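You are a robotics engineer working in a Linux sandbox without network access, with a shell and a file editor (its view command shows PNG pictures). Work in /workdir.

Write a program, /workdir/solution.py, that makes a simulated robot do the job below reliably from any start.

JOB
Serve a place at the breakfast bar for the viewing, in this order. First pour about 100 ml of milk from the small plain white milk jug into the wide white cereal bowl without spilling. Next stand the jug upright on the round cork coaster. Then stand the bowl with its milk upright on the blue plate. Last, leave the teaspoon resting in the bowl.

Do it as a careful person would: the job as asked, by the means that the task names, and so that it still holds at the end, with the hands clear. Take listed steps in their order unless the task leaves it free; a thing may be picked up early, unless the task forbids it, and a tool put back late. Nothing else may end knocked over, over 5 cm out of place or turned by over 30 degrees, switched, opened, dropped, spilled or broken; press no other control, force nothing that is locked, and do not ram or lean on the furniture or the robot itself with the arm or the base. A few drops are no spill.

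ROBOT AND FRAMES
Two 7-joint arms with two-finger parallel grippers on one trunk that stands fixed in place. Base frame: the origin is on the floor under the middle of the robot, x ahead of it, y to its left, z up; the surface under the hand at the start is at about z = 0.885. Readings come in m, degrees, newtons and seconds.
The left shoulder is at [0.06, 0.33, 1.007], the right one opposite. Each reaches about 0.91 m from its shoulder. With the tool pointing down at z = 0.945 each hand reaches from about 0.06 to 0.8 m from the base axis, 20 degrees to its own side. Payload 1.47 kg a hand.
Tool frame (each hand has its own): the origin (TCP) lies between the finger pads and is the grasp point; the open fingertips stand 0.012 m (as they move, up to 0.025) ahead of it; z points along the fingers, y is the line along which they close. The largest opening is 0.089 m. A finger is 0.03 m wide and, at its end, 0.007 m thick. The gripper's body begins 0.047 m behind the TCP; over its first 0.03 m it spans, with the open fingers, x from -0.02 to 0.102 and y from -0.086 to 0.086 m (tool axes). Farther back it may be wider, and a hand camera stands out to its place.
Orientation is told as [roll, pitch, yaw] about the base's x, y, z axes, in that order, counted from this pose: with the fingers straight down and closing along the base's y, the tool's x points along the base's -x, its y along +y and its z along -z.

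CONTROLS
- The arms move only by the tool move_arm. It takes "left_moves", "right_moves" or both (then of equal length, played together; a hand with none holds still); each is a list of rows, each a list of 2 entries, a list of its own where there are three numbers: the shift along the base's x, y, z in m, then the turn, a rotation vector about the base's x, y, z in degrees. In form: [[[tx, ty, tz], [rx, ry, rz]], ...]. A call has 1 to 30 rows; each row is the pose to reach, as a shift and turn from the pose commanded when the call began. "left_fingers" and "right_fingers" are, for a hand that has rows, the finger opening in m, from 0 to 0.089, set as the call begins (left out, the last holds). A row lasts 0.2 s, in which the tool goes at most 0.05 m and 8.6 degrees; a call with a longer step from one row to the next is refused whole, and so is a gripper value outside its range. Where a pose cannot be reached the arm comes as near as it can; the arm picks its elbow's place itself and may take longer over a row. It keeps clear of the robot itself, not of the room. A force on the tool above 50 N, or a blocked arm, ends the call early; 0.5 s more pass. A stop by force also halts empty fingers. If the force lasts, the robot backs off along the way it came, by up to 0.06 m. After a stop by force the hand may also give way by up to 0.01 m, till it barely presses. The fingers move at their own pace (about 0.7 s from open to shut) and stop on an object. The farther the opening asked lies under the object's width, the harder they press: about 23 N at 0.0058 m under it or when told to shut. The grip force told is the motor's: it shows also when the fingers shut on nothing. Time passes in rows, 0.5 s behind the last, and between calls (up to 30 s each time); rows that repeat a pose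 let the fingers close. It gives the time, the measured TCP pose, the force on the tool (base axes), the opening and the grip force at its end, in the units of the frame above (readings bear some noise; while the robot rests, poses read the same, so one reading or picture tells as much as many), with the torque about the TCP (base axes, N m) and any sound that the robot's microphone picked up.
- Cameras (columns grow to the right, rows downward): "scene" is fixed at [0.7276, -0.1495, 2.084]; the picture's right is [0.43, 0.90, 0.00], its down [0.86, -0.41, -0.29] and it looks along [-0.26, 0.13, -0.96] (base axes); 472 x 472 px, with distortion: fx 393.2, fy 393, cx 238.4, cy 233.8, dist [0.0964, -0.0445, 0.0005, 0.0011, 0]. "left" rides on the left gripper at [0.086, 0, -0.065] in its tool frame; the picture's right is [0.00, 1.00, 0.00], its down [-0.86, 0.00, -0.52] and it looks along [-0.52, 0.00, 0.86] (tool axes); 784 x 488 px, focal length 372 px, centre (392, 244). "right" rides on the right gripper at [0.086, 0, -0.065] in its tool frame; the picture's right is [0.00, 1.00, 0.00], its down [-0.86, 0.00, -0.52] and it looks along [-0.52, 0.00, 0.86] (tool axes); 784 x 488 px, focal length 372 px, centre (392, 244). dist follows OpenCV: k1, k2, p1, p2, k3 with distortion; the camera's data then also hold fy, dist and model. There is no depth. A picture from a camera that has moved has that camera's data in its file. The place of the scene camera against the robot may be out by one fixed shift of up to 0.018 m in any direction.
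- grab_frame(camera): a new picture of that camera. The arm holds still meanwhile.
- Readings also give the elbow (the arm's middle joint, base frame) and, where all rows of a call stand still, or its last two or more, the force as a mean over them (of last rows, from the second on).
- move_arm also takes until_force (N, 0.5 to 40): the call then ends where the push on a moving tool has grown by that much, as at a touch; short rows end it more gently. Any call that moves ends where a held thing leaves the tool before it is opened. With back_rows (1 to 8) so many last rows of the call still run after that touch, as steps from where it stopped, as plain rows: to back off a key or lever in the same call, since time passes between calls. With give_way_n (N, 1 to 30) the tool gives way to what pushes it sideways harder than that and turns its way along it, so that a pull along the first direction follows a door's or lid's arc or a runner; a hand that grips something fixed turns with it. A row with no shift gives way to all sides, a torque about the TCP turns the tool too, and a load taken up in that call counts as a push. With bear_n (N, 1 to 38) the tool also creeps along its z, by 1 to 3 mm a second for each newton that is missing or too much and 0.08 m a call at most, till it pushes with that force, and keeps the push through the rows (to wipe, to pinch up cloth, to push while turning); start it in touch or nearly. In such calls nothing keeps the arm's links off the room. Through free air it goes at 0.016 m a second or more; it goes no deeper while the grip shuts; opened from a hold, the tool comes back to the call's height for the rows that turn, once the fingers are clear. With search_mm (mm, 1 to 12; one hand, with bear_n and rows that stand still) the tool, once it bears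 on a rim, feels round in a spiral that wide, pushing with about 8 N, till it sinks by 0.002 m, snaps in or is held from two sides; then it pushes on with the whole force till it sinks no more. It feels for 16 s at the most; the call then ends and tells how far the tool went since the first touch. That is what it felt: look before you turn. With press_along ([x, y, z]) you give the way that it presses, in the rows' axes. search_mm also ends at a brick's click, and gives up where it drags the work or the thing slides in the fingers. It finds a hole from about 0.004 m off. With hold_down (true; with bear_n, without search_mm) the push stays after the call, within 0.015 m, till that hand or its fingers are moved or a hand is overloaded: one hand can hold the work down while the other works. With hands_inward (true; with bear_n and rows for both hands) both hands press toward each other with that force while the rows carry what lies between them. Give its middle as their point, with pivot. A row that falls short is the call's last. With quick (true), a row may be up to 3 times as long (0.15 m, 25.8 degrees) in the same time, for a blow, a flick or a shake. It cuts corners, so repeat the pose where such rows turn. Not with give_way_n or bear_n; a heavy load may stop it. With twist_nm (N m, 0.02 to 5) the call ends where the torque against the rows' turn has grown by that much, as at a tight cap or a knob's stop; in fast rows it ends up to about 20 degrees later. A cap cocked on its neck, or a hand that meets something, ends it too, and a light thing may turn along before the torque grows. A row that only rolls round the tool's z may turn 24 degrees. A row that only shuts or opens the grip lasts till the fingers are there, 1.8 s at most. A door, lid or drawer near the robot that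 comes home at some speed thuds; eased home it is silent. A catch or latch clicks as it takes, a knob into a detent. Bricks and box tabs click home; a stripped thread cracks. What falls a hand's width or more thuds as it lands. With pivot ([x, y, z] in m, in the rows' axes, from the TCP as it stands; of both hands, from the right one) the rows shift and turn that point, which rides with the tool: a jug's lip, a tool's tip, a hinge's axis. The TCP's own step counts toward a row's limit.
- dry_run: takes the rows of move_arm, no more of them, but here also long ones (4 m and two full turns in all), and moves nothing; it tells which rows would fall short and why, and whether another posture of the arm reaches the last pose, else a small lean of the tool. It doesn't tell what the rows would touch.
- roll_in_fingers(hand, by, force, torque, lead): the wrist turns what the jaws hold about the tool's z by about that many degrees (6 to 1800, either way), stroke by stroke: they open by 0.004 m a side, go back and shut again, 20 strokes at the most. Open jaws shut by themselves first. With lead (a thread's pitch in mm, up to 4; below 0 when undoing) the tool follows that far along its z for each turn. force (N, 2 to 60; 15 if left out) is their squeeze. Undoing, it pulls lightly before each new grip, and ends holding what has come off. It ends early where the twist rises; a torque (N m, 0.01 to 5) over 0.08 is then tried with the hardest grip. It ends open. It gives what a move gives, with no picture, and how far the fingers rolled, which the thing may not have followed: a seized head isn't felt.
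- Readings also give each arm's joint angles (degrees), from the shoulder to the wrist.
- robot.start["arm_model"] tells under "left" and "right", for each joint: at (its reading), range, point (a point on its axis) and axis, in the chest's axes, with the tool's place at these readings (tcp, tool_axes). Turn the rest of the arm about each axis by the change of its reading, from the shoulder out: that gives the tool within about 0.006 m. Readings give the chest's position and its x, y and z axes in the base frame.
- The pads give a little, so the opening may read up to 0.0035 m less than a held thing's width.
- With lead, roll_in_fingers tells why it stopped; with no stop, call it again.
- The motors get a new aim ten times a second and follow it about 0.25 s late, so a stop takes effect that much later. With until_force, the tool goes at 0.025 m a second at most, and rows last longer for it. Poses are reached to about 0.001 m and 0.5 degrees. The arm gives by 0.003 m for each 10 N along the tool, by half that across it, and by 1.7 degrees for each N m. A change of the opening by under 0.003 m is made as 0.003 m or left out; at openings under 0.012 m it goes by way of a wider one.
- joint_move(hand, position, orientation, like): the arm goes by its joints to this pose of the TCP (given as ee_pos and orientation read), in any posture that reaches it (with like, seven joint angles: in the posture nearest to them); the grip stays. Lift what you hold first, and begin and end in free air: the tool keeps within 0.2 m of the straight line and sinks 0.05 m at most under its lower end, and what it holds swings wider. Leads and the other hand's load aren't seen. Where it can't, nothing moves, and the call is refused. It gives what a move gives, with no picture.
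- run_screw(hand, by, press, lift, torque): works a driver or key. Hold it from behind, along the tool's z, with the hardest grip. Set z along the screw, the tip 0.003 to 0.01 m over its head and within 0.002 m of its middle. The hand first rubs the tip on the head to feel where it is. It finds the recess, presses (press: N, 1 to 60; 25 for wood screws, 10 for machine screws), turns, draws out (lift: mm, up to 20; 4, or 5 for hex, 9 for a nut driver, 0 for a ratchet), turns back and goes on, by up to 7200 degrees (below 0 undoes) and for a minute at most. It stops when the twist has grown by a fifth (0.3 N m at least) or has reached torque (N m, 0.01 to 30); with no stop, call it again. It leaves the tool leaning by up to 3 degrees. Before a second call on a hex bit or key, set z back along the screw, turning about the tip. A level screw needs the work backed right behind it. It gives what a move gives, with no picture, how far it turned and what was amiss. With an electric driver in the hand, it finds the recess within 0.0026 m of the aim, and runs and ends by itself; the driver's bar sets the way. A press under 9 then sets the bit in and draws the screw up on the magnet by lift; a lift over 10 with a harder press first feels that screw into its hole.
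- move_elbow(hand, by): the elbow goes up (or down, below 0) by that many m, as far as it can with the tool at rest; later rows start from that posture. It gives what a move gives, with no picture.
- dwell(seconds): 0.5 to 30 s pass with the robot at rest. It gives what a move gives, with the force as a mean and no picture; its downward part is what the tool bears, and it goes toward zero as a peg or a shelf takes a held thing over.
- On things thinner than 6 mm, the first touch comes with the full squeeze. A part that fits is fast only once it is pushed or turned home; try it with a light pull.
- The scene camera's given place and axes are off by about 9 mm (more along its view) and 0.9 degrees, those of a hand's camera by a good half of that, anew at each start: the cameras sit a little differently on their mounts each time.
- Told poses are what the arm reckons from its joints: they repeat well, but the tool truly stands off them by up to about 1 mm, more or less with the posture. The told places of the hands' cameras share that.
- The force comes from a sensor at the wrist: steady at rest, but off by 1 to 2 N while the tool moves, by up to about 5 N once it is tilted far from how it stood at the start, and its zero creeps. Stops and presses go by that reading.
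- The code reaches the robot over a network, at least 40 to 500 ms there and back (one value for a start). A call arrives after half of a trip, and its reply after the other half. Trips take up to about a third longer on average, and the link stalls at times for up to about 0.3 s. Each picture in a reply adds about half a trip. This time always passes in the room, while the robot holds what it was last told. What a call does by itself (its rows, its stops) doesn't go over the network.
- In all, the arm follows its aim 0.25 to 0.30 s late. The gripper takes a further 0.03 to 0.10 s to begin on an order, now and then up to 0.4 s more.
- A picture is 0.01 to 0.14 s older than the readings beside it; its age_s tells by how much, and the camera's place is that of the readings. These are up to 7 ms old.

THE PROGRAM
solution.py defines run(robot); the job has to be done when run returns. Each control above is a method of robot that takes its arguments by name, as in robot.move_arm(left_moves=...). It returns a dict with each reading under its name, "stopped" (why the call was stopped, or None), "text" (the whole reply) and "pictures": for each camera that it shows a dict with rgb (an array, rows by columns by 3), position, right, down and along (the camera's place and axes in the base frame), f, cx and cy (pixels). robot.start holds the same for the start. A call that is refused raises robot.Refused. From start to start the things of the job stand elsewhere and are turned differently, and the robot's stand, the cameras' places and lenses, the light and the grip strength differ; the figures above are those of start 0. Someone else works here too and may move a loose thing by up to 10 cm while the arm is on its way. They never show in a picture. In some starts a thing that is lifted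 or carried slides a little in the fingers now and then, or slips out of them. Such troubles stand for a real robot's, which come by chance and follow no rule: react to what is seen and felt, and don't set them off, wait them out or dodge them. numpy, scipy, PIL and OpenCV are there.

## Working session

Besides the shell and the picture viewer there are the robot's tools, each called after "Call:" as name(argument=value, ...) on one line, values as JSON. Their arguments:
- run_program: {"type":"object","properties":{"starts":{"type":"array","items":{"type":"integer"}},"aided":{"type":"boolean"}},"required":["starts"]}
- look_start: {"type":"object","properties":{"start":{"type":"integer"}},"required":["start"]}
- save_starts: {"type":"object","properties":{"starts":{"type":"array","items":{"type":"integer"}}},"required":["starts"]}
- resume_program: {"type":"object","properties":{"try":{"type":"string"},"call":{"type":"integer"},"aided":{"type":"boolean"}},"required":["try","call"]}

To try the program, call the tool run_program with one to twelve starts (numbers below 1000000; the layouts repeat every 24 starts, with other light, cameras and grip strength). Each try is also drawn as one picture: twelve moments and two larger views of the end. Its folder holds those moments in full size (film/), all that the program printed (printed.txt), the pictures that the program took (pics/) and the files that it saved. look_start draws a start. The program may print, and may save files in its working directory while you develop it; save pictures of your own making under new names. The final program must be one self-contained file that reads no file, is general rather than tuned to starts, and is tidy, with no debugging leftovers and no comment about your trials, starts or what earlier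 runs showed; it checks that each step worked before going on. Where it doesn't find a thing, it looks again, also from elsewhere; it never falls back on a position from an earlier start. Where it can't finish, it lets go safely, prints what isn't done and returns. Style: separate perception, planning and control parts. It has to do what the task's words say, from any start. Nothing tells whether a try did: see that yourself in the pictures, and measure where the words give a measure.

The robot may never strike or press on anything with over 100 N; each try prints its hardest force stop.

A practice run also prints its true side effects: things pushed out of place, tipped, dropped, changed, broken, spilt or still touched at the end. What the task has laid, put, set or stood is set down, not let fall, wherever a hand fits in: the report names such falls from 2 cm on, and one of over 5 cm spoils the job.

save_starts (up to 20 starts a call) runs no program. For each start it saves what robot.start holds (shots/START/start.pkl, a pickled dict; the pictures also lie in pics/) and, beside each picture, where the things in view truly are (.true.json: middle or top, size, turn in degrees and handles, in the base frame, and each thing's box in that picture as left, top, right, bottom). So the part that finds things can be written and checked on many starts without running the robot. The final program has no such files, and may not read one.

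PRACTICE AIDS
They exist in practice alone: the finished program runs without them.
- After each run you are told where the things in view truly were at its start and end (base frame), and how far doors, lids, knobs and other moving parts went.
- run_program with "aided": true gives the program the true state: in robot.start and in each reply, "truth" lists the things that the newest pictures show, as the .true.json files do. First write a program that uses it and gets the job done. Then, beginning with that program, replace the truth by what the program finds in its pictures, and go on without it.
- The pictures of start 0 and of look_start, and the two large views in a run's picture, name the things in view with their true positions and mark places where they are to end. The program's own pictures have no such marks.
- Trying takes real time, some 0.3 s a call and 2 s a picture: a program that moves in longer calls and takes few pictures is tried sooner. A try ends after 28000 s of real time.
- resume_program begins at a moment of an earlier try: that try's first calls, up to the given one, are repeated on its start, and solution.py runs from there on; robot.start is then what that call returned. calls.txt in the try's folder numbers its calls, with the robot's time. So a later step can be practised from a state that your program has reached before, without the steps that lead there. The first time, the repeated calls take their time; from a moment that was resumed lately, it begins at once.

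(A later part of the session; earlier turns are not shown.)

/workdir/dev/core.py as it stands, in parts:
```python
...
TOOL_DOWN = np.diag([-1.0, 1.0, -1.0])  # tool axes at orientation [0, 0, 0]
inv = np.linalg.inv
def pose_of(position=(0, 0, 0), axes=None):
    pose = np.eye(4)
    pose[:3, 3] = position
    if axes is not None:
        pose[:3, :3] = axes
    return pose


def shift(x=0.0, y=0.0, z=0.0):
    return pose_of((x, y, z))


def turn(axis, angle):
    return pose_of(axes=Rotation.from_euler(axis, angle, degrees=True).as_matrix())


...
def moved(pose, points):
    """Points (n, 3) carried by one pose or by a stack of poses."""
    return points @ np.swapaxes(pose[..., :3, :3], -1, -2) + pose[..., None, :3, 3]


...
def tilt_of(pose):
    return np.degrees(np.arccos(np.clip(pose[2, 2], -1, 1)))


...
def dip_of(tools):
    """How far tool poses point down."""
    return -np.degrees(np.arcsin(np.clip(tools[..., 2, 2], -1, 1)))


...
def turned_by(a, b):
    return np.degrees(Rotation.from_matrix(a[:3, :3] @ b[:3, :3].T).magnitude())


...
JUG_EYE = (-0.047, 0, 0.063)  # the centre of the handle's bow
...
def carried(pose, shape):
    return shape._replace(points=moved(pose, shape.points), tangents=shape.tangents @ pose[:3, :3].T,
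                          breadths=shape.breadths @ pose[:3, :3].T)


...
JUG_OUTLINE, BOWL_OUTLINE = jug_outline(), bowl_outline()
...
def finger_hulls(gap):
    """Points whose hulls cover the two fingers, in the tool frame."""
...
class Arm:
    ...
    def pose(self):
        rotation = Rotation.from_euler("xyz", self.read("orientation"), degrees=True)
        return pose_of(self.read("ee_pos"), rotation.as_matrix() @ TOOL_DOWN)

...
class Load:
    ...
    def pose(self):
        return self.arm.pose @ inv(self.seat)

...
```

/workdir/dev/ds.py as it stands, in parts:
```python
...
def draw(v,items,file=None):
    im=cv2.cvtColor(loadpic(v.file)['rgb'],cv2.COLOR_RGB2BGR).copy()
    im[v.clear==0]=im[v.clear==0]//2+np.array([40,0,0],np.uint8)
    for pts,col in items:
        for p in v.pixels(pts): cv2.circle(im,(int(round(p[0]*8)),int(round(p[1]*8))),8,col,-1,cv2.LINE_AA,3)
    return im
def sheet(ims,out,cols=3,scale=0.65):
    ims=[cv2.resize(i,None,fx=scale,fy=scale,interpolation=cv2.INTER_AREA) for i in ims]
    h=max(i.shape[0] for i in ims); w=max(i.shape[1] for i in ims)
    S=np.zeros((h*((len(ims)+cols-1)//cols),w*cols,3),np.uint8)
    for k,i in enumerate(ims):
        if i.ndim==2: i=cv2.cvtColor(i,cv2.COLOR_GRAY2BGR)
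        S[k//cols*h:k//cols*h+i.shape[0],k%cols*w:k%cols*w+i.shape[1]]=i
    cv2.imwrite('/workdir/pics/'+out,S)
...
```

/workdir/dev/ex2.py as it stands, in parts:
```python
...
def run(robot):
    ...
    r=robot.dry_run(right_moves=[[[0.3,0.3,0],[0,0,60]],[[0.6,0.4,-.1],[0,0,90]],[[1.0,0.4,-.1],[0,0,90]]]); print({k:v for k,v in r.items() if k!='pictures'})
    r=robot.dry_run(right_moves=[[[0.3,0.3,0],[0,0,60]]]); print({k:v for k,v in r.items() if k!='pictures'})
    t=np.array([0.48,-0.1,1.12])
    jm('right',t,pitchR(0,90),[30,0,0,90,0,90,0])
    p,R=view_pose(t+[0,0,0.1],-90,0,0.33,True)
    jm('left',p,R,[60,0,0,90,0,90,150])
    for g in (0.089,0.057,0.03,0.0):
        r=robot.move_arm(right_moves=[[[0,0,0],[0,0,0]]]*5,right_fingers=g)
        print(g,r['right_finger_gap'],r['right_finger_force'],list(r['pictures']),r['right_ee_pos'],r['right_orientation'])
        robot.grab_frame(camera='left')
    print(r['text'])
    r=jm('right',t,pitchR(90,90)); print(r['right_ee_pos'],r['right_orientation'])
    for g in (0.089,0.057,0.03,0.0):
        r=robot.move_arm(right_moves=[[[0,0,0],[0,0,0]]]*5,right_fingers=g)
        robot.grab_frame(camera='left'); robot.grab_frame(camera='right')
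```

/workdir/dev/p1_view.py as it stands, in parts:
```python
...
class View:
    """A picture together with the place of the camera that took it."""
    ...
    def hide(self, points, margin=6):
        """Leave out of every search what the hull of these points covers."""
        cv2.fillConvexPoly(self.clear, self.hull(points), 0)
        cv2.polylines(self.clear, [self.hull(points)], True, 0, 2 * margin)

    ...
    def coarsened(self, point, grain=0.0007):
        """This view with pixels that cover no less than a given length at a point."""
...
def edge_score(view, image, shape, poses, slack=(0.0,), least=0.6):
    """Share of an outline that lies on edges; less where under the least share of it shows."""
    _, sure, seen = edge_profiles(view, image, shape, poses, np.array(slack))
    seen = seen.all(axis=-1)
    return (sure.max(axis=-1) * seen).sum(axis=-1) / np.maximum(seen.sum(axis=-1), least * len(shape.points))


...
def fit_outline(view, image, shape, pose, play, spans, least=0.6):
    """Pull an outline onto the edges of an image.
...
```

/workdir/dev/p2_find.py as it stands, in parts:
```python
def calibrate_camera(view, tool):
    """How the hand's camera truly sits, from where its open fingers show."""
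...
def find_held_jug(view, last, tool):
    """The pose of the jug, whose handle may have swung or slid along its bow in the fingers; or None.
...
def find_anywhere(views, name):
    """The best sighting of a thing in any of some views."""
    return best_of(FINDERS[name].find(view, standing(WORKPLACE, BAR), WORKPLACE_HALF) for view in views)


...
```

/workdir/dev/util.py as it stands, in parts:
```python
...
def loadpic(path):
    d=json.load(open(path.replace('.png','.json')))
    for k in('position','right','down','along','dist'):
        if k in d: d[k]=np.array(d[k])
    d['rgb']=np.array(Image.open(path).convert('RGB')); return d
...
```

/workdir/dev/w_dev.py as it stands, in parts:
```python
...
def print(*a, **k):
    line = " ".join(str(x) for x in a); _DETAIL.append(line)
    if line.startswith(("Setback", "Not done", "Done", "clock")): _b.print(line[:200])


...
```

View /tmp/s.png

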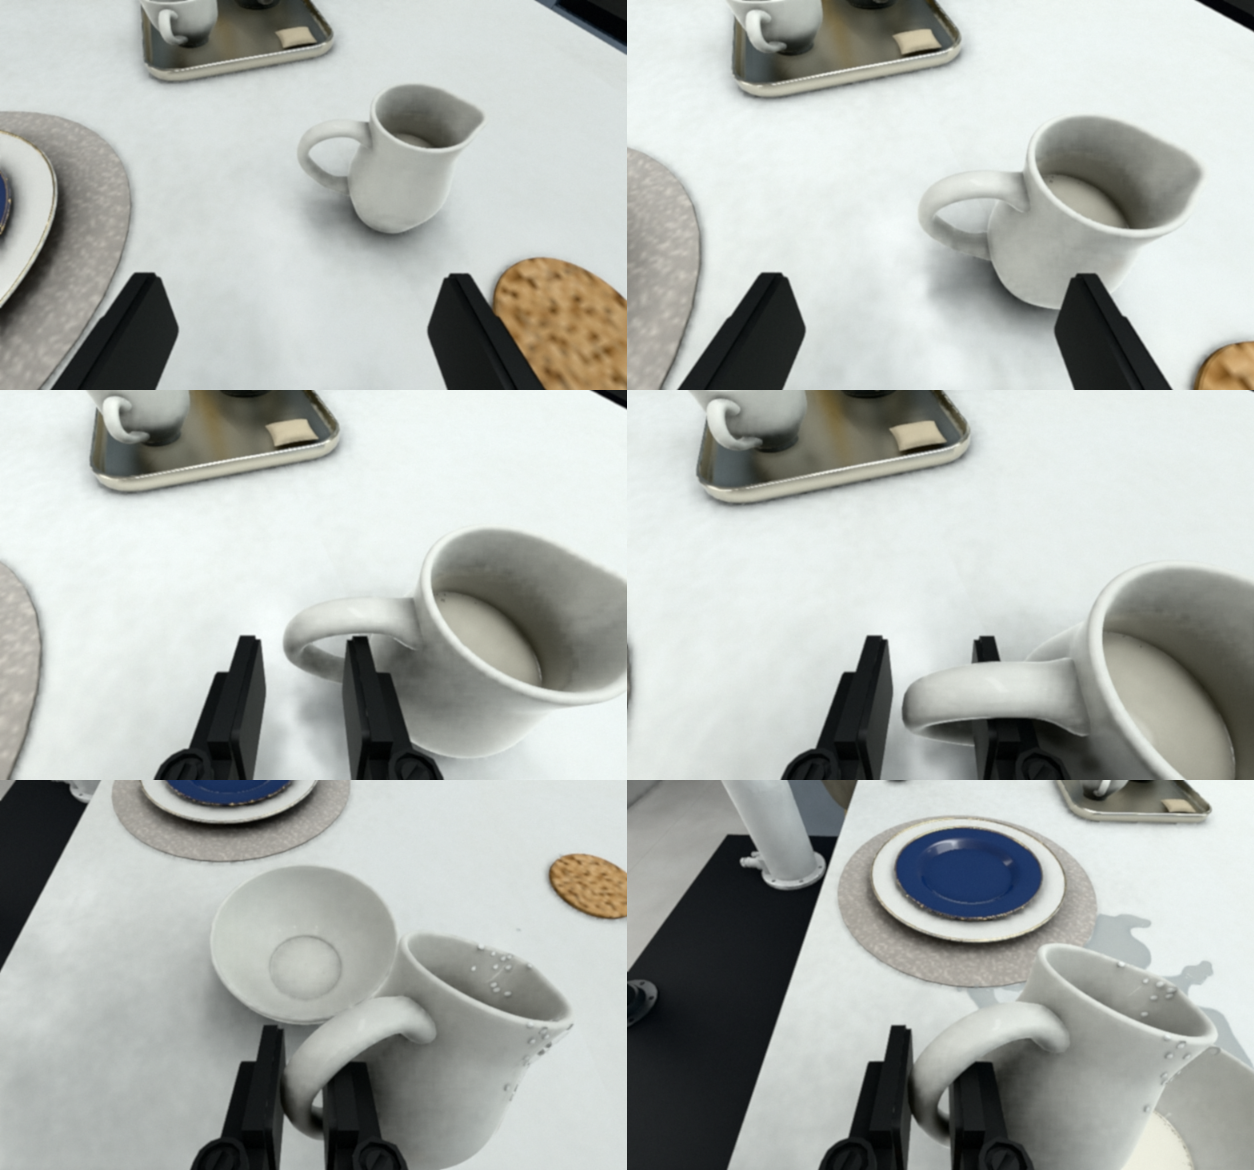

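```bash
cd /workdir/dev; cat p2_find.py | sed -n 1,175p
```

```text
def calibrate_camera(view, tool):
    """How the hand's camera truly sits, from where its open fingers show."""
    shape = carried(inv(view.camera) @ tool, FINGER_OUTLINE)
    side, depth = np.linspace(-0.011, 0.011, 23), np.linspace(-0.02, 0.02, 17)
    poses = view.camera @ np.array([shift(*step) for step in box(side, side, depth)])
    soft = cv2.GaussianBlur(view.light, (0, 0), 2.5) * 0.1
    start = poses[edge_score(view, soft, shape, poses).argmax()]
    fit = fit_outline(view, view.light, shape, start, [0.004] * 3 + [0.3] * 3, (8, 5, 3, 2, 2))
    return Sighting(inv(fit.pose) @ view.camera, fit.score)


def best_of(sightings):
    return max(sightings, key=lambda sighting: sighting.score, default=Sighting(None, 0.0))


# Each finder searches a square, given by its half side, about a thing's last pose.
def find_disc(view, last, half, shape, tinted):
    """Likely places of a round thing on the bar that differs in colour from what lies about it."""
    radius, height, sign = np.hypot(*shape.points[0, :2]), BAR + shape.points[0, 2], shape.signs[0]
    plan = Plan(view, last[:2, 3], half + radius, height, 0.003)
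    inside = plan.mean_under(tinted(plan.warmth), plan.band(0.8 * radius, radius - 0.003), 0.15)
    outside = plan.mean_under(tinted(plan.warmth), plan.band(radius + 0.006, radius + 0.02), 0.15)
    tint = np.maximum(inside - outside, 0)
    found = []
    for index in plan.peaks(plan.roundness(plan.warmth, radius, sign) * tint, 2, radius):
        pose = standing(plan.xy[index], BAR)
        near = view.coarsened(pose[:3, 3], 0.001)
        fit = fit_outline(near, near.warmth, shape, pose, [0.005, 0.005, 0, 0, 0, 0], (5, 3), 0.4)
        found.append(Sighting(fit.pose, fit.score * np.sqrt(tint[index])))
    return found


def find_coaster(view, last, half):
    return best_of(find_disc(view, last, half, COASTER_OUTLINE, lambda warmth: warmth > 0.3))


def find_plate(view, last, half):
    return best_of(find_disc(view, last, half, PLATE_OUTLINE, lambda warmth: warmth < -0.12))


def is_white(light, warmth):
    return (light > -1.0) & (np.abs(warmth - 0.08) < 0.25)


def fit_white(view, shape, poses, play, gain=1.0):
    """The best of some poses of a white thing, pulled onto its edges."""
    near = view.coarsened(moved(poses[0], shape.points).mean(axis=0))
    pose = poses[edge_score(near, gain * near.light, shape, poses, least=1).argmax()]
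    fit = fit_outline(near, gain * near.light, shape, pose, play, (3, 2, 1.5), 0.75)
    inside = near.pixels(moved(fit.pose, shape.points[shape.signs > 0] * (0.85, 0.85, 1)))[None]
    white = is_white(near.sample(near.light, inside), near.sample(near.warmth, inside))
    return Sighting(fit.pose, fit.score * min(np.mean(white | ~near.shows(inside)) / 0.6, 1) ** 2)


def rim_places(view, last, half, radius, height, count):
    """Places about which a light rim lies round a darker hollow; and the last place."""
    plan = Plan(view, last[:2, 3], half + radius, last[2, 3] + height, 0.0015)
    white = plan.mean_under(is_white(plan.light, plan.warmth), plan.band(0.7 * radius, radius), 0.2)
    score = plan.roundness(plan.light, radius, 1) * white ** 2
    return [last[:2, 3]] + [plan.xy[index] for index in plan.peaks(score, count, 0.005)]


def find_bowl(view, last, half):
    steps, play = np.linspace(-0.003, 0.003, 7), [0.003, 0.003, 0.0005, 0, 0, 0]
    guesses = np.array([shift(*step) for step in box(steps, steps, [0])])
    return best_of(fit_white(view, BOWL_OUTLINE, standing(place, last[2, 3]) @ guesses, play)
                   for place in rim_places(view, last, half, BOWL_RIM - 1.5 * BOWL_WALL, BOWL_HEIGHT, 3))


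def find_jug(view, last, half):
    steps, play = np.linspace(-0.002, 0.002, 5), [0.003, 0.003, 0.0005, 0, 0, 5]
    guesses = np.array([standing(xy, 0, heading_of(last)) @ turn("z", angle)
                        for xy in box(steps, steps, [0]) for angle in range(0, 360, 8)])
    return best_of(fit_white(view, JUG_OUTLINE, standing(place, last[2, 3]) @ guesses, play, 0.5)
                   for place in rim_places(view, last, half, JUG_RIM - JUG_WALL, JUG_HEIGHT, 5))


def spoon_matches(plan, headings):
    """For each heading and place, how nearly sharp edges on the smooth bar have the spoon's shape."""
    sharp = plan.drawn(np.clip(np.hypot(*slopes(plan.view.light)) / 0.04 - 0.7, 0, 1))
    rough = np.maximum(sharp, np.clip(-plan.light / 0.3 - 1.2, 0, 1))
    sharp = cv2.dilate(sharp, np.ones((3, 3), np.uint8))
    x, y = plan.offsets(0.09)
    scores = []
    for heading in np.radians(headings):
        along, across = np.cos(heading) * x + np.sin(heading) * y, np.cos(heading) * y - np.sin(heading) * x
        head = (np.hypot((along - 0.046) / 0.023, across / 0.0145) - 1) * 0.0145
        stem = np.hypot(np.maximum(np.abs(along + 0.022) - 0.044, 0), across) - 0.003
        beside = np.minimum(head, stem)
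        flanks = [(head < 0.002) & (side * across > 0.009) for side in (1, -1)]
        parts = [plan.mean_under(sharp, part, 0.3) for part in (stem < 0, *flanks)]
        around = (beside > 0.007) * (beside < 0.018) * (1 + 8 * (np.abs(across) < 0.005))
        scores.append(np.min(parts, axis=0) - 1.5 * plan.mean_under(rough, around, 0.3))
    return np.nan_to_num(np.array(scores), nan=-2)


def fit_spoon(view, rough):
    steps = np.linspace(-0.0045, 0.0045, 7)
    guesses = np.array([standing(xy, 0, heading) for heading in range(-6, 7, 2)
                        for xy in box(2 * steps, steps, [0])])
    near = view.coarsened(rough[:3, 3], 0.001)
    dim = 0.3 * near.light
    pose = rough @ guesses[edge_score(near, dim, SPOON_OUTLINE, rough @ guesses, least=1).argmax()]
    return fit_outline(near, dim, SPOON_OUTLINE, pose, [0.003, 0.003, 0, 0, 0, 3], (2.5, 1.5), 0.8)


def find_spoon(view, last, half):
    """The best of the spoon's last pose and the likeliest others, each pulled onto its edges."""
    plan = Plan(view.coarsened(last[:3, 3], 0.001), last[:2, 3], half + 0.09, BAR + SPOON_HEIGHT, 0.003)
    headings = np.arange(0, 360, 8)
    matches = spoon_matches(plan, headings)
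    best = matches.max(axis=0)
    roughs = [standing(plan.xy[index], BAR, headings[matches[(..., *index)].argmax()])
              for index in plan.peaks(best, 3, 0.05)]
    found = []
    for rough in [standing(last[:2, 3], BAR, heading_of(last))] + roughs:
        fit = fit_spoon(view, rough)
        near = np.linalg.norm(plan.xy - fit.pose[:2, 3], axis=2) < 0.008
        alike = np.abs(wrapped(headings - heading_of(fit.pose))) < 8
        found.append(Sighting(fit.pose, fit.score * matches[alike][:, near].max(initial=0)))
    return best_of(found)


# How a thing is found, and the least scores to trust: anywhere, and near its last place.
Finder = namedtuple("Finder", "find anywhere nearby")
FINDERS = {"jug": Finder(find_jug, 0.66, 0.6), "bowl": Finder(find_bowl, 0.58, 0.36),
           "coaster": Finder(find_coaster, 0.75, 0.45), "plate": Finder(find_plate, 0.7, 0.4),
           "spoon": Finder(find_spoon, 0.53, 0.43)}


def find_near(view, name, last, leniency=0.0):
    """The pose of a thing near its last one, or None."""
    sighting = FINDERS[name].find(view, last, SEARCH)
    return sighting.pose if sighting.score > FINDERS[name].nearby - leniency else None


def find_close_up(view, shape, pose):
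    """A thing's pose, in a view so close that only a part of it shows; None if it has shifted."""
    near = view.coarsened(moved(pose, shape.points).mean(axis=0), 0.001)
    fit = fit_outline(near, 0.4 * near.light, shape, pose, [0.003, 0.003, 0, 0, 0, 3], (4, 2.5, 1.5), 0.25)
    return fit.pose if fit.score > 0.42 else None


def find_held_jug(view, last, tool):
    """The pose of the jug, whose handle may have swung or slid along its bow in the fingers; or None.

    Shade inside the jug can look like its rim, so sharp edges and small changes are preferred.
    """
    near = view.coarsened(moved(last, JUG_OUTLINE.points).mean(axis=0), 0.001)
    dim, pinch, eye = 0.4 * near.light, pose_of(tool[:3, 3], last[:3, :3]), last @ shift(*JUG_EYE)
    sharp, shape = dim - cv2.GaussianBlur(dim, (0, 0), 2), carried(inv(pinch) @ last, JUG_OUTLINE)
    swings = np.array([tool @ turn("y", swing) @ inv(tool) @ pinch @ turn("z", yaw) @ inv(pinch)
                       for swing in range(-16, 17, 4) for yaw in (-5, 0, 5)])
    sags = np.array([eye @ shift(z=z) @ turn("y", sag) @ inv(eye)
                     for sag in range(-3, 22, 3) for z in (-0.003, 0, 0.003)])
    guesses = (swings[:, None] @ sags @ pinch).reshape(-1, 4, 4)
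    likely = guesses[np.argsort(-edge_score(near, dim, shape, guesses, (-1, 1), 0.45))[:4]]
    fits = [fit_outline(near, dim, shape, start, [0.002] * 3 + [4] * 3, (3, 2, 1.5), 0.45)
            for start in (pinch, *likely)]
    best = max(fits, key=lambda fit: fit.score - 0.02 * turned_by(fit.pose, pinch)
               + edge_score(near, sharp, shape, fit.pose, (-0.6, 0.6), 0.45))
    return best.pose @ inv(pinch) @ last if best.score > 0.5 else None


def find_anywhere(views, name):
    """The best sighting of a thing in any of some views."""
    return best_of(FINDERS[name].find(view, standing(WORKPLACE, BAR), WORKPLACE_HALF) for view in views)


def milk_edge(view, bowl):
    """The level in the bowl at which a creamy disc ends, and how clearly that shows."""
    levels = np.arange(0.0115, 0.046, 0.00025)
    discs = np.array([shift(z=level) @ np.diag([radius, radius, 1, 1])
```

```bash
cd /workdir/dev; cat p1_view.py; cat p5_control.py
```

```text
# =============================================================================
# Perception
# =============================================================================

Sighting = namedtuple("Sighting", "pose score")
SEARCH = 0.14  # how far from its last place a thing is looked for
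FAINT = 0.006  # slope, a pixel, of an edge that only just shows


class View:
    """A picture together with the place of the camera that took it."""

    def __init__(self, picture, correction=np.eye(4)):
        self.told = pose_of(picture["position"], np.c_[picture["right"], picture["down"], picture["along"]])
        self.camera = self.told @ correction
        self.focal = np.array([picture["f"], picture.get("fy", picture["f"])])
        self.centre = np.array([picture["cx"], picture["cy"]]) - 0.5
        self.distortion = picture.get("dist")
        rgb = cv2.GaussianBlur(picture["rgb"].astype(np.float32), (0, 0), 0.8)
        grey = rgb.mean(axis=2)
        white = np.median(rgb[grey >= np.percentile(grey, 60)], axis=0)
        logs = np.log(rgb / white.astype(np.float32) + 0.05)
        self.light = logs.mean(axis=2)  # log of the brightness: near 0 on the bar
        self.warmth = logs[..., 0] - logs[..., 2]  # red against blue: near 0 on white
        self.clear = np.ones(grey.shape, np.uint8)  # 0 where something hides the bar

    def pixels(self, points):
        """Where points show in the picture, as column and row."""
        local = (points - self.camera[:3, 3]) @ self.camera[:3, :3]
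        flat = np.clip(local[..., :2] / np.maximum(local[..., 2:], 1e-3), -3, 3)
        if self.distortion is not None:
            k1, k2, p1, p2, k3 = self.distortion
            x, y = flat[..., 0], flat[..., 1]
            r = np.minimum(x * x + y * y, 1.5)
            gain = 1 + k1 * r + k2 * r ** 2 + k3 * r ** 3
            flat = np.stack([x * gain + 2 * p1 * x * y + p2 * (r + 2 * x * x),
                             y * gain + p1 * (r + 2 * y * y) + 2 * p2 * x * y], -1)
        return flat * self.focal + self.centre

    def hull(self, points):
        return cv2.convexHull(np.round(self.pixels(points)).astype(np.int32))

    def hide(self, points, margin=6):
        """Leave out of every search what the hull of these points covers."""
        cv2.fillConvexPoly(self.clear, self.hull(points), 0)
        cv2.polylines(self.clear, [self.hull(points)], True, 0, 2 * margin)

    def within(self, points):
        """This view with only what the hull of these points covers."""
        view = copy.copy(self)
        view.clear = self.clear & cv2.fillConvexPoly(np.zeros_like(self.clear), self.hull(points), 1)
        return view

    def sample(self, image, pixels):
        pixels = pixels.astype(np.float32)
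        return cv2.remap(image, pixels[..., 0], pixels[..., 1], cv2.INTER_LINEAR,
                         borderMode=cv2.BORDER_REPLICATE)

    def shows(self, pixels):
        pixels = pixels.astype(np.float32)
        return cv2.remap(self.clear, pixels[..., 0], pixels[..., 1], cv2.INTER_NEAREST) > 0

    def grain(self, points):
        """Length that one pixel covers at each point."""
        return np.maximum((points - self.camera[:3, 3]) @ self.camera[:3, 2], 0.05) / self.focal[0]

    def without(self, backdrop):
        """This view with only what has changed since an earlier one from nearly the same place.

        What was hidden in that is taken to have looked like its surroundings.
        """
        earlier, view, square = copy.copy(backdrop), copy.copy(self), np.ones((3, 3), np.uint8)
        earlier.camera = backdrop.told @ inv(self.told) @ self.camera
        marks = ring(0.1, BAR + PLATE_HEIGHT, 4) + (*self.camera[:2, 3], 0)
        warp = cv2.getPerspectiveTransform(np.float32(earlier.pixels(marks)), np.float32(self.pixels(marks)))
        before = cv2.inpaint(100 * np.exp(earlier.light), 1 - earlier.clear, 3, cv2.INPAINT_NS) / 100
        before = cv2.warpPerspective(before, warp, self.light.shape[::-1], borderMode=cv2.BORDER_REPLICATE)
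        now = np.exp(self.light)
        view.light = now - np.clip(now, cv2.erode(before, square), cv2.dilate(before, square))
        return view

    def coarsened(self, point, grain=0.0007):
        """This view with pixels that cover no less than a given length at a point."""
        scale = self.grain(point) / grain
        if scale > 0.9:
            return self
        view = copy.copy(self)
        view.light, view.warmth = (
            cv2.resize(cv2.GaussianBlur(image, (0, 0), 0.7 / scale), None, fx=scale, fy=scale)
            for image in (self.light, self.warmth))
        view.clear = cv2.resize(self.clear, None, fx=scale, fy=scale, interpolation=cv2.INTER_NEAREST)
        view.focal, view.centre = self.focal * scale, (self.centre + 0.5) * scale - 0.5
        return view


class Plan:
    """A view redrawn from above on a level plane: rows run along y, columns along x."""

    def __init__(self, view, centre, half, height, cell):
        steps = np.arange(-round(half / cell), round(half / cell) + 1) * cell
        xy = np.stack(np.meshgrid(steps + centre[0], steps + centre[1]), -1)
        points = np.dstack([xy, np.full(xy.shape[:2], height)])
        pixels = view.pixels(points)
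        seen = view.shows(pixels)
        x, y, width, depth = cv2.boundingRect(seen.astype(np.uint8))
        part = np.s_[y:y + max(depth, 1), x:x + max(width, 1)]
        self.view, self.cell, self.xy, self.pixels = view, cell, xy[part], pixels[part]
        self.seen = seen[part].astype(np.float32)
        self.blur = 0.5 * cell / np.median(view.grain(points[part]))
        self.light, self.warmth = self.drawn(view.light), self.drawn(view.warmth)

    def drawn(self, image):
        image = cv2.GaussianBlur(image, (0, 0), self.blur) if self.blur > 0.7 else image
        return self.view.sample(image, self.pixels)

    def offsets(self, reach):
        steps = np.arange(-round(reach / self.cell), round(reach / self.cell) + 1) * self.cell
        return np.meshgrid(steps, steps)

    def mean_under(self, image, kernel, least=0.35):
        """Mean of the image under a kernel at each place; NaN where too little is seen."""
        kernel = kernel.astype(np.float32) / kernel.sum()
        share = correlate(self.seen, kernel)
        total = correlate(image * self.seen, kernel)
        return np.where(share > least, total / np.maximum(share, 1e-3), np.nan)

    def band(self, inner, outer):
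        radius = np.hypot(*self.offsets(outer))
        return (radius >= inner) & (radius <= outer)

    def roundness(self, image, radius, sign=0):
        """How well edges, faint or strong, lie along a circle about each place.

        With a sign, only edges count where the image rises (1) or falls (-1) outward.
        """
        gx, gy = slopes(image - cv2.GaussianBlur(image, (0, 0), 3))
        size = np.sqrt(gx * gx + gy * gy + 0.01 ** 2)
        gx, gy = gx * self.seen / size, gy * self.seen / size
        x, y = self.offsets(radius + 3 * self.cell)
        kernel = np.exp(-0.5 * ((np.hypot(x, y) - radius) / (0.8 * self.cell)) ** 2)
        kernel /= kernel.sum()
        angle = np.arctan2(y, x)
        if sign:
            gx, gy = sign * gx, sign * gy
        else:
            gx, gy, angle = gx * gx - gy * gy, 2 * gx * gy, 2 * angle
        total = correlate(gx, kernel * np.cos(angle)) + correlate(gy, kernel * np.sin(angle))
        return total / np.maximum(correlate(self.seen, kernel), 0.6)

    def peaks(self, score, count, spacing):
        """Places of the highest scores, as (row, column)."""
        score = np.nan_to_num(score, nan=-np.inf)
        found = []
        while len(found) < count and score.max() > -np.inf:
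            index = np.unravel_index(score.argmax(), score.shape)
            found.append(index)
            score = np.where(np.linalg.norm(self.xy - self.xy[index], axis=2) < spacing,
                             -np.inf, score)
        return found


def slopes(image):
    return [cv2.Sobel(image, cv2.CV_32F, *order) / 8 for order in ((1, 0), (0, 1))]


def correlate(image, kernel):
    return cv2.filter2D(image.astype(np.float32), -1, kernel.astype(np.float32),
                        borderType=cv2.BORDER_CONSTANT)


def projected(view, shape, pose):
    """Pixels of an outline at one pose or at many, and the directions along and across it."""
    points = moved(pose, shape.points)
    at = view.pixels(points)
    along = view.pixels(moved(pose, shape.points + 1e-4 * shape.tangents)) - at
    along /= np.linalg.norm(along, axis=-1, keepdims=True) + 1e-12
    across = np.stack([-along[..., 1], along[..., 0]], -1)
    broader = np.abs(((view.pixels(moved(pose, shape.points + shape.breadths)) - at) * across).sum(axis=-1))
    aside = shape.sides / view.grain(points) + np.sign(shape.sides) * broader
    return at + across * aside[..., None], along, across


def edge_profiles(view, image, shape, pose, offsets):
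    """At offsets in pixels across each point of an outline: the image's slope, how surely
    that is an edge that runs along the outline, and whether the view shows the place."""
    at, along, across = (part[..., None, :] for part in projected(view, shape, pose))
    probes = at + offsets[:, None] * across
    rows = (-1, len(shape.points) * len(offsets), 2)
    patch = np.array([[view.sample(image, (probes + a * along + b * across).reshape(rows))
                       for b in (-0.75, 0.75)] for a in (-1.5, 0.0, 1.5)]).reshape((3, 2) + probes.shape[:-1])
    slope, slant = (patch[:, 1] - patch[:, 0]).mean(axis=0) / 1.5, (patch[2] - patch[0]).mean(axis=0) / 3
    slope = np.where(shape.signs[:, None] == 0, np.abs(slope), slope * shape.signs[:, None])
    sure = (np.maximum(slope, 0) ** 2 - 2 * slant ** 2) / (slope ** 2 + 2 * slant ** 2 + FAINT ** 2)
    return slope, sure, view.shows(probes.reshape(rows)).reshape(slope.shape)


def edge_score(view, image, shape, poses, slack=(0.0,), least=0.6):
    """Share of an outline that lies on edges; less where under the least share of it shows."""
    _, sure, seen = edge_profiles(view, image, shape, poses, np.array(slack))
    seen = seen.all(axis=-1)
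    return (sure.max(axis=-1) * seen).sum(axis=-1) / np.maximum(seen.sum(axis=-1), least * len(shape.points))


def nudged(pose, step):
    return pose @ pose_of(step[:3], Rotation.from_rotvec(step[3:], degrees=True).as_matrix())


def fit_outline(view, image, shape, pose, play, spans, least=0.6):
    """Pull an outline onto the edges of an image.

    play tells how far the pose may be off, along and about its own axes; spans
    are the distances in pixels over which each round looks for edges.
    """
    play = np.asarray(play, float)
    state = np.zeros(6)  # in units of play
    for span in spans:
        offsets = np.linspace(-span, span, 4 * int(np.ceil(span)) + 1)
        now = nudged(pose, state * play)
        slope, sure, seen = edge_profiles(view, image, shape, now, offsets)
        sure = np.maximum(sure, 0) * seen
        best = (slope * sure * np.exp(-0.5 * (offsets / span) ** 2))[:, 1:-1].argmax(axis=1) + 1
        rows = np.arange(len(best))
        low, top, high = (slope[rows, best + i] for i in (-1, 0, 1))
        bend = np.minimum(low - 2 * top + high, -1e-6)
        miss = offsets[best] + np.clip((low - high) / (2 * bend), -1, 1) * (offsets[1] - offsets[0])
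        at, _, across = projected(view, shape, now)
        guesses = np.array([nudged(pose, (state + 1e-3 * unit) * play) for unit in np.eye(6)])
        rates = ((projected(view, shape, guesses)[0] - at) * across).sum(axis=2).T / 1e-3
        step = np.zeros(6)
        for scale in (span, span / 2, span / 3, span / 3):
            weight = sure[rows, best] / (1 + ((miss - rates @ step) / scale) ** 2) ** 2
            step = np.linalg.solve(rates.T * weight @ rates + np.eye(6), rates.T * weight @ miss - state)
        state += step
    pose = nudged(pose, state * play)
    return Sighting(pose, edge_score(view, image, shape, pose, (-0.6, 0.6), least))


# =============================================================================
# Control
# =============================================================================

LOFT = 1.14  # height from which an empty hand swings freely
ROW_TIME, MOST_ROWS = 0.2, 30
LIFTING_SPEED, CARRYING_SPEED = 0.04, 0.12
KNOCK = 8.0  # N that show that an empty hand has met something


class Setback(Exception):
    """Something went wrong that another attempt may mend."""


class OutOfSight(Setback):
    """A thing isn't near where it was last seen."""

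    def __init__(self, name):
        super().__init__(f"the {name} isn't where it should be")
        self.name = name


def eased(count):
    """Shares of a way, row by row, that start and end gently."""
    return (1 - np.cos(np.linspace(0, np.pi, count + 1)[1:])) / 2


class Arm:
    """One arm with its gripper and its camera."""

    def __init__(self, robot, hand, reach):
        self.robot, self.hand, self.reach, self.chain = robot, hand, reach, reach.chain
        self.reading = robot.start
        self.mount = Sighting(np.eye(4), 0.0)  # how the camera sits, and how surely that is known
        self.purpose = []  # the tool poses that its present moves lead up to

    def read(self, name):
        return self.reading[f"{self.hand}_{name}"]

    @property
    def pose(self):
        rotation = Rotation.from_euler("xyz", self.read("orientation"), degrees=True)
        return pose_of(self.read("ee_pos"), rotation.as_matrix() @ TOOL_DOWN)

    @property
    def joints(self):
        return np.radians(self.read("joint angles"))

    @property
    def gap(self):
        return self.read("finger_gap")

    def rows(self, poses):
        now = self.pose
        turns = Rotation.from_matrix(poses[:, :3, :3] @ now[:3, :3].T).as_rotvec(degrees=True)
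        for last, this in zip(turns, turns[1:]):
            if np.linalg.norm(this - last) > 180:  # past a half turn, keep on turning the same way
                this -= 360 * this / np.linalg.norm(this)
        return {f"{self.hand}_moves": np.stack([poses[:, :3, 3] - now[:3, 3], turns], 1).tolist()}

    def fail_at(self, pose, reason):
        """Give up a move, and have later plans keep off its pose and its purpose."""
        for shunned in (pose, *self.purpose):
            self.reach.shun(shunned, 10)
        raise Setback(f"{self.hand} hand to {np.round(pose[:3, 3], 2)}: {reason}")

    def check_reach(self, poses):
        if "fall short" in self.robot.dry_run(**self.rows(poses))["text"]:
            self.fail_at(poses[-1], "out of reach")

    def follow(self, poses, until_force=None):
        """Run through poses, one a row; tells whether the force asked for ended that early."""
        options = {"until_force": until_force} if until_force else {}
        self.reading = self.robot.move_arm(**self.rows(poses), **options)
        stopped = self.reading["stopped"]
        if stopped and "as much as was asked" in stopped:
            return True
        if stopped and "left the tool" in stopped:
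            raise Setback(stopped)
        if stopped:
            self.fail_at(self.pose, stopped)
        if distance(self.pose, poses[-1]) > 0.008 or turned_by(self.pose, poses[-1]) > 4:
            self.fail_at(poses[-1], "fell short")
        return False

    def glide(self, *poses, speed=0.18, spin=35.0, until_force=None):
        """Go smoothly through poses; speed and spin are the peak rates a second."""
        way = self.chain.arc(self.pose, *poses)
        marks = way(np.linspace(0, 1, 17))
        length = np.linalg.norm(np.diff(marks[:, :3, 3], axis=0), axis=1).max() * 16
        angle = max(turned_by(a, b) for a, b in zip(marks, marks[1:])) * 16
        rows = max(3, np.pi / 2 * max(length / speed, angle / spin) / ROW_TIME)
        legs = int(np.ceil(rows / MOST_ROWS))
        if length > 0.1 or angle > 15:
            self.check_reach(marks[1:])
        shares = eased(int(np.ceil(rows / legs)))
        return any(self.follow(way((leg + shares) / legs), until_force) for leg in range(legs))

    def ease_to(self, pose, speed=LIFTING_SPEED):
        """Go to a pose close by, or as near to it as the arm can."""
        with contextlib.suppress(Setback):
            self.glide(pose, speed=speed)

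    def grope_to(self, goal):
        """Go to a pose among things so slowly that the hand can stop at a touch."""
        start = self.pose
        if self.glide(goal, until_force=KNOCK):
            touched = self.pose
            self.ease_to(start)
            self.fail_at(touched, "something is in the way")

    def turn_joints(self, goal, posture):
        """Go by the joints to a pose and a posture; False if the robot finds no way."""
        angles = Rotation.from_matrix(goal[:3, :3] @ TOOL_DOWN).as_euler("xyz", degrees=True)
        try:
            self.reading = self.robot.joint_move(
                hand=self.hand, position=goal[:3, 3].tolist(), orientation=angles.tolist(),
                like=np.degrees(posture).tolist())
        except self.robot.Refused:
            return False
        if self.reading["stopped"]:
            self.fail_at(goal, self.reading["stopped"])
        return True

    def swing(self, goal, posture):
        """Go to a pose in free air and there take a posture: at once, in two halves, or else by rows."""
        if not self.turn_joints(goal, posture):
            middle = self.chain.arc(self.pose, goal)(np.array([0.5]))
            self.turn_joints(middle[0], self.chain.reached(posture, middle)[0])
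            if not self.turn_joints(goal, posture):
                self.glide(goal)

    def rise(self, height=LOFT):
        if self.pose[2, 3] < height - 0.01:
            self.glide(self.reach.raised(self.pose, self.joints, height)[0], speed=0.22)

    def go_to(self, goal, posture=None):
        """Bring the empty hand to a pose from above, with the arm in its natural or in a given posture."""
        posture = self.chain.postures(goal[None])[0] if posture is None else posture
        self.rise()
        if goal[2, 3] < LOFT - 0.01:
            self.swing(*self.reach.raised(goal, posture, LOFT))
            self.grope_to(goal)
        else:
            self.swing(goal, posture)

    def fingers(self, opening):
        if abs(opening - self.gap) > 0.002:
            self.reading = self.robot.move_arm(**{f"{self.hand}_moves": [[[0, 0, 0], [0, 0, 0]]] * 5,
                                                  f"{self.hand}_fingers": opening})

    def weight(self):
        """What the tool bears now, against a zero that creeps."""
        self.reading = self.robot.dwell(seconds=0.6)
        return -self.read("mean force")[2]

    def view(self):
        """A new view from the hand, the fingers left out of it."""
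        picture = self.robot.grab_frame(camera=self.hand)["pictures"][self.hand]
        if self.gap > OPEN - 0.001:
            self.mount = max(self.mount, calibrate_camera(View(picture), self.pose), key=lambda s: s.score)
        view = View(picture, self.mount.pose)
        for finger in finger_hulls(self.gap):
            view.hide(moved(self.pose, finger))
        return view
```

```bash
cd /workdir/dev; cat build.sh; cat ds.py; cat t_held3.py; sed -n 1,60p p4_plan.py
```

```text
#!/bin/bash
# build.sh truth|survey|dev|weigh|final
cd /workdir/dev
cat p0_head.py p1_view.py p2_find.py p3_plan.py p4_plan.py p5_control.py p6_job.py > core.py
if [ "$1" = final ]; then cp core.py ../solution.py; else
 { cat core.py; echo; echo "USE_TRUTH = $([ $1 = truth -o $1 = survey ] && echo True || echo False)"; echo "SURVEY_ONLY = $([ $1 = survey ] && echo True || echo False)"; echo "WEIGH = $([ $1 = weigh ] && echo True || echo False)"; echo "DUMP = $([ $1 = dump ] && echo True || echo False)"; echo "DROP = $([ $1 = drop ] && echo ${2:-3} || echo 0)"; echo "RESUME = '$([ $1 = resume ] && echo $2)'"; cat w_dev.py; } > ../solution.py; fi
python3 -c "import sys; sys.dont_write_bytecode=True; sys.path.insert(0,'/workdir'); import solution" && wc -l ../solution.py
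import glob,pickle,os,sys,time,json
import numpy as np,cv2
from util import loadpic
NAMES = {"jug": "milk jug", "bowl": "cereal bowl", "coaster": "coaster", "plate": "side plate", "spoon": "teaspoon"}
def load_core():
    g={}
    exec(''.join(open(f'/workdir/dev/{p}.py').read() for p in ['p0_head','p1_view','p2_find','p3_plan','p4_plan']),g); return g
globals().update(load_core())
np.set_printoptions(precision=4,suppress=True,linewidth=170)
def pics(run):
    return [x for x in sorted(glob.glob(run+'/pics/*.png'),key=lambda p:int(os.path.basename(p).split('_')[0])) if '/000_' not in x]
def entries(pattern='*',kinds=None):
    for run in sorted(glob.glob('/workdir/runs/'+pattern)):
        if not os.path.exists(run+'/log.pkl'): continue
        P=pics(run)
        for e in pickle.load(open(run+'/log.pkl','rb')):
            if kinds and e['kind'] not in kinds: continue
            e['run']=run; e['name']=os.path.basename(run)
            if 'n' in e:
                if e['n']>len(P): continue
                e['file']=P[e['n']-1]
            yield e
def view_of(e):
    v=View(loadpic(e['file']),e['corr']); v.clear=cv2.imdecode(e['clear'],0); v.file=e['file']; return v
def true_pose(name,t):
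    if name == "jug":
        return standing(t["centre"], t["foot_top_z"][0], t["yaw"] + 180) @ shift(0.0175)
    return standing(t["centre"], BAR if name in ("plate", "coaster") else t["foot_top_z"][0], t["yaw"] if name == "spoon" else 0)
def draw(v,items,file=None):
    im=cv2.cvtColor(loadpic(v.file)['rgb'],cv2.COLOR_RGB2BGR).copy()
    im[v.clear==0]=im[v.clear==0]//2+np.array([40,0,0],np.uint8)
    for pts,col in items:
        for p in v.pixels(pts): cv2.circle(im,(int(round(p[0]*8)),int(round(p[1]*8))),8,col,-1,cv2.LINE_AA,3)
    return im
def sheet(ims,out,cols=3,scale=0.65):
    ims=[cv2.resize(i,None,fx=scale,fy=scale,interpolation=cv2.INTER_AREA) for i in ims]
    h=max(i.shape[0] for i in ims); w=max(i.shape[1] for i in ims)
    S=np.zeros((h*((len(ims)+cols-1)//cols),w*cols,3),np.uint8)
    for k,i in enumerate(ims):
        if i.ndim==2: i=cv2.cvtColor(i,cv2.COLOR_GRAY2BGR)
        S[k//cols*h:k//cols*h+i.shape[0],k%cols*w:k%cols*w+i.shape[1]]=i
    cv2.imwrite('/workdir/pics/'+out,S)
def crop(v,c,half,pts=(),size=240,stretch=True,text=''):
    im=cv2.cvtColor(loadpic(v.file)['rgb'],cv2.COLOR_RGB2BGR)
    p=v.pixels(c); r=half/v.grain(c); k=size/2/r
    M=np.array([[k,0,size/2-k*p[0]],[0,k,size/2-k*p[1]]]); o=cv2.warpAffine(im,M,(size,size),flags=cv2.INTER_CUBIC)
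    if stretch:
        m=cv2.warpAffine(v.clear,M,(size,size))>0; lo,hi=np.percentile(o[m],[10,99]) if m.any() else (0,255); o=np.clip((o-lo*.9)*255/(hi-lo*.9),0,255).astype(np.uint8).copy()
    for P,col in pts:
        for q in (v.pixels(P) if P.shape[1]==3 else P)@M[:,:2].T+M[:,2]: cv2.circle(o,tuple(np.round(q).astype(int)),0,col,-1)
    cv2.putText(o,text,(2,12),0,.42,(0,0,255),1)
    return o

def last_of(e,name,noise=0.002):
    if len(e['args'])==2: return e['args']
    c,half,foot=e['args']; t=e['truth'].get(NAMES[name]); rng=np.random.default_rng(e['n'])
    h=heading_of(true_pose(name,t))+rng.normal()*2 if t and half<.5 else 0
    return standing(c+rng.normal(size=2)*noise*(half<.5),foot,h),half
from ds import *
import ds
from multiprocessing import Pool
E=[e for e in pickle.load(open('/tmp/held.pkl','rb')) if e['cost']<6 and e['truth']['milk jug']['tilt']<40]
G=[]; prev=None
for e in E:
    last,tool=e['args']; s=inv(last)@tool
    same=prev is not None and prev['name']==e['name'] and any(p is not None and np.abs(inv(p)@prev['args'][1]-s).max()<2e-3 for p in (prev['args'][0],prev['out'][0]))
    if same: G[-1].append(e)
    else: G.append([e])
    prev=e
def seq(a):
    g,F=a; seat=inv(g[0]['args'][0])@g[0]['args'][1]; out=[]
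    for e in g:
        v=view_of(e); tool=e['args'][1]; last=tool@inv(seat); t0=time.process_time(); r=F(v,last,tool,e); dt=time.process_time()-t0
        upd=r is not None and (turned_by(r,last)>2.5 or distance(r,last)>.003)
        if upd: seat=inv(r)@tool
        P=tool@inv(seat); d=Rotation.from_matrix((inv(e['T'])@P)[:3,:3]).as_rotvec(degrees=True)
        out.append(dict(name=e['name'],n=e['n'],handle=e['handle'],miss=r is None,err=turned_by(P,e['T']),d=d,jump=turned_by(P,last),dt=dt,P=P,lip=distance(P@shift(.036,0,.1),e['T']@shift(.036,0,.1))))
    return out
def report(F,label,which=(True,False),show=10):
    with Pool(2) as p: R=sum(p.map(seq,[(g,F) for g in G if g[0]['handle'] in which],1),[])
    for h in which:
        r=[x for x in R if x['handle']==h]; er=[x['err'] for x in r]
        print(label,'handle' if h else 'neck',len(r),np.percentile(er,[50,80,90,95,99]).round(1),'>7:',sum(x>7 for x in er),'miss',sum(x['miss'] for x in r),'jumps',sum(x['jump']>5 for x in r),'bias',np.median([x['d'] for x in r],axis=0).round(1),'lip',(np.percentile([x['lip'] for x in r],[50,95,99])*1000).round(1),f"{np.mean([x['dt'] for x in r]):.2f}s")
        print('   ',' '.join(f"{x['name'][:3]}/{x['name'][9:]}:{x['n']}={x['err']:.0f}{'m'*x['miss']}" for x in sorted(r,key=lambda x:-x['err'])[:show]))
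    pickle.dump(R,open('/tmp/heldR.pkl','wb')); return R
def base(v,last,tool,e): return find_held_jug(v,last,tool)
if __name__=='__main__':
    print(len(G)); report(base,'base',show=30)


def ramp(value, easy, hard):
    """0 where a value is easy, rising to 1 where it is hard, and on beyond that."""
    return np.maximum((value - easy) / (hard - easy), 0)


def clearance(balls, radii, posts):
    """Least distance of balls (n, k, 3) from upright posts, given as x, y, radius, top."""
    least = np.full(len(balls), np.inf)
    for x, y, radius, top in posts:
        level = np.maximum(np.hypot(balls[..., 0] - x, balls[..., 1] - y) - radius, 0)
        least = np.minimum(least, (np.hypot(level, np.maximum(balls[..., 2] - top, 0)) - radii).min(axis=1))
    return least


def roof(places, radius, posts):
    """Height of the highest post within a radius of each place; 0 where there is none."""
    near = np.linalg.norm(places[..., None, :2] - posts[:, :2], axis=-1) < posts[:, 2] + radius
    return (near * posts[:, 3]).max(axis=-1, initial=0)


def floor_under(name, poses, posts, margin):
    """Height of the highest post under or beside a thing at each of some poses."""
    return np.max([roof((poses @ shift(x))[:, :3, 3], radius + margin, posts)
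                   for x, radius, _ in POSTS[name]], axis=0)


def least_heights(name, hold, tools, posts, margin):
    """How high each tool pose has to be for the hand and its load to pass over the posts."""
    loads, balls = tools @ inv(hold.grip), moved(tools, HAND_BALLS[:, :3])
    floor = np.maximum(floor_under(name, loads, posts, margin) + LIFT, BAR + hold.style.lift)
    for_hand = roof(balls, 0.03 + margin, posts) + HAND_BALLS[:, 3] + 0.01 - balls[..., 2]
    return tools[:, 2, 3] + np.maximum(floor - loads[:, 2, 3], for_hand.max(axis=1))


def cheapest(costs, count):
    """The indices of the lowest few costs that aren't barred."""
    order = np.argsort(costs, axis=None)[:count]
    return list(zip(*np.unravel_index(order[costs.flat[order] < BARRED], costs.shape)))


def spread(places, count):
    """A few of the places, far from each other."""
    if len(places) <= count:
        return places
    chosen = [places[np.linalg.norm(places - places.mean(axis=0), axis=1).argmin()]]
    while len(chosen) < count:
        chosen.append(places[np.linalg.norm(places[:, None] - chosen, axis=2).min(axis=1).argmax()])
    return np.array(chosen)


class Layout:
    """What is known of the bar: the job's things, other things, and where it is bare."""

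    def __init__(self, poses, clutter, bare):
        self.poses, self.clutter, self.bare = poses, clutter, bare
        self.among = cv2.convexHull(np.array([pose[:2, 3] for pose in poses.values()], np.float32))

    def posts(self, without):
```

```bash
cd /workdir/dev; ./build.sh dev; cat > t_205.py <<'EOF'
from ds import *
R='/workdir/runs/049_start205/pics/'
def pic(n): return loadpic(R+f'{n:03d}_right.png')
st=pickle.load(open(glob.glob('/workdir/shots/0/start.pkl')[0],'rb'))
p=st['pictures']['right']
rot=Rotation.from_euler('xyz',st['right_orientation'],degrees=True).as_matrix()@TOOL_DOWN
C=inv(pose_of(st['right_ee_pos'],rot))@View(p).told
print(C)
def tool(n): return View(pic(n)).told@inv(C)
m=max((calibrate_camera(View(pic(n)),tool(n)) for n in (10,13,19,21)),key=lambda s:s.score); print(m.score)
def view(n,gap):
    v=View(pic(n),m.pose)
    for f in finger_hulls(gap): v.hide(moved(tool(n),f))
    return v
j=find_anywhere([view(21,.089)],'jug'); print(j.score,j.pose)
seat=inv(j.pose)@tool(29); print(seat,dip_of(seat))
ims=[]
for n in (37,43,58,63):
    v=view(n,.018); T=tool(n); last=T@inv(seat)
    r=find_held_jug(v,last,T); print(n,'old',None if r is None else (turned_by(r,last),tilt_of(r)),'dip',dip_of(T))
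    near=v.coarsened(moved(last,JUG_OUTLINE.points).mean(axis=0),0.001); dim=.4*near.light
    pinch,eye=pose_of(T[:3,3],last[:3,:3]),last@shift(*JUG_EYE); shape=carried(inv(pinch)@last,JUG_OUTLINE)
    G=[(s,y,g,z,dx,dz) for s in range(-80,81,4) for y in (-5,0,5) for g in range(-3,22,6) for z in (0,) for dx in (-.008,-.004,0,.004,.008) for dz in (-.008,-.004,0,.004,.008)]
    P=np.array([T@shift(dx,0,dz)@turn('y',s)@inv(T)@pinch@turn('z',y)@inv(pinch)@eye@shift(z=z)@turn('y',g)@inv(eye)@pinch for s,y,g,z,dx,dz in G])
    sc=np.concatenate([edge_score(near,dim,shape,P[i:i+500],(-1,1),.45) for i in range(0,len(P),500)])
    best=None
    for i in np.argsort(-sc)[:6]:
        f=fit_outline(near,dim,shape,P[i],[.002]*3+[4]*3,(3,2,1.5),.45); J=f.pose@inv(pinch)@last
        print('  ',G[i],round(sc[i],2),round(f.score,2),Rotation.from_matrix((inv(last)@J)[:3,:3]).as_rotvec(degrees=True).round(),'tilt',round(tilt_of(J)),'tcp in jug',(inv(J)@T)[:3,3])
        if best is None or f.score>best[0]: best=(f.score,J)
    ims.append(draw(v,[(moved(last,JUG_OUTLINE.points),(0,0,255)),(moved(best[1],JUG_OUTLINE.points),(0,255,0))]+([(moved(r,JUG_OUTLINE.points),(255,0,0))] if r is not None else [])))
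sheet(ims,'s.png',2,.8)
EOF
export OMP_NUM_THREADS=1 OPENBLAS_NUM_THREADS=1; python3 t_205.py
```

```text
2313 ../solution.py
[[-0.0006 -0.8556 -0.5176  0.0869]
 [ 1.     -0.0003 -0.0007 -0.0014]
 [ 0.0004 -0.5176  0.8556 -0.0644]
 [ 0.      0.      0.      1.    ]]
0.9967163576261788
0.9123935343152318 [[ 0.9343  0.3564  0.      0.7764]
 [-0.3564  0.9343  0.      0.0406]
 [ 0.      0.      1.      0.8849]
 [ 0.      0.      0.      1.    ]]
[[-0.0045  0.9994 -0.0326 -0.0663]
 [ 0.4062  0.0316  0.9133 -0.0046]
 [ 0.9138 -0.0092 -0.4062  0.0632]
 [ 0.      0.      0.      1.    ]] 23.965016123190647
37 old None dip 31.76151686196512
   (-36, 0, 3, 0, 0.004, 0.008) 0.51 0.5 [-34.   2.   0.] tilt 42 tcp in jug [-0.065  -0.0119  0.0573]
   (-32, 5, 3, 0, 0.004, 0.008) 0.5 0.54 [-32.   5.   4.] tilt 40 tcp in jug [-0.0647 -0.0128  0.0569]
   (-52, -5, 21, 0, 0.004, 0.008) 0.49 0.44 [-54.  17. -12.] tilt 63 tcp in jug [-0.0603 -0.0093  0.0485]
   (-48, 5, 21, 0, 0.008, 0) 0.49 0.43 [-52.  22.  -3.] tilt 63 tcp in jug [-0.0621 -0.0006  0.0486]
   (-52, 0, 21, 0, 0.004, 0.008) 0.49 0.44 [-53.  19.  -9.] tilt 63 tcp in jug [-0.0612 -0.0095  0.0481]
   (-48, 5, 21, 0, 0.004, 0.008) 0.48 0.39 [-52.  22.  -4.] tilt 62 tcp in jug [-0.0616 -0.0097  0.0479]Traceback (most recent call last):
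  File "/workdir/dev/t_205.py", line 31, in <module>
    ims.append(draw(v,[(moved(last,JUG_OUTLINE.points),(0,0,255)),(moved(best[1],JUG_OUTLINE.points),(0,255,0))]+([(moved(r,JUG_OUTLINE.points),(255,0,0))] if r is not None else [])))
               ~~~~^^^^^^^^^^^^^^^^^^^^^^^^^^^^^^^^^^^^^^^^^^^^^^^^^^^^^^^^^^^^^^^^^^^^^^^^^^^^^^^^^^^^^^^^^^^^^^^^^^^^^^^^^^^^^^^^^^^^^^^^^^^^^^^^^^^^^^^^^^^^^^^^^^^^^^^^^^^^^^^^^^^
  File "/workdir/dev/ds.py", line 30, in draw
    im=cv2.cvtColor(loadpic(v.file)['rgb'],cv2.COLOR_RGB2BGR).copy()
                            ^^^^^^
AttributeError: 'View' object has no attribute 'file'
```

View /workdir/pics/s.png

```text
The path /workdir/pics/s.png does not exist. Please provide a valid path.
```

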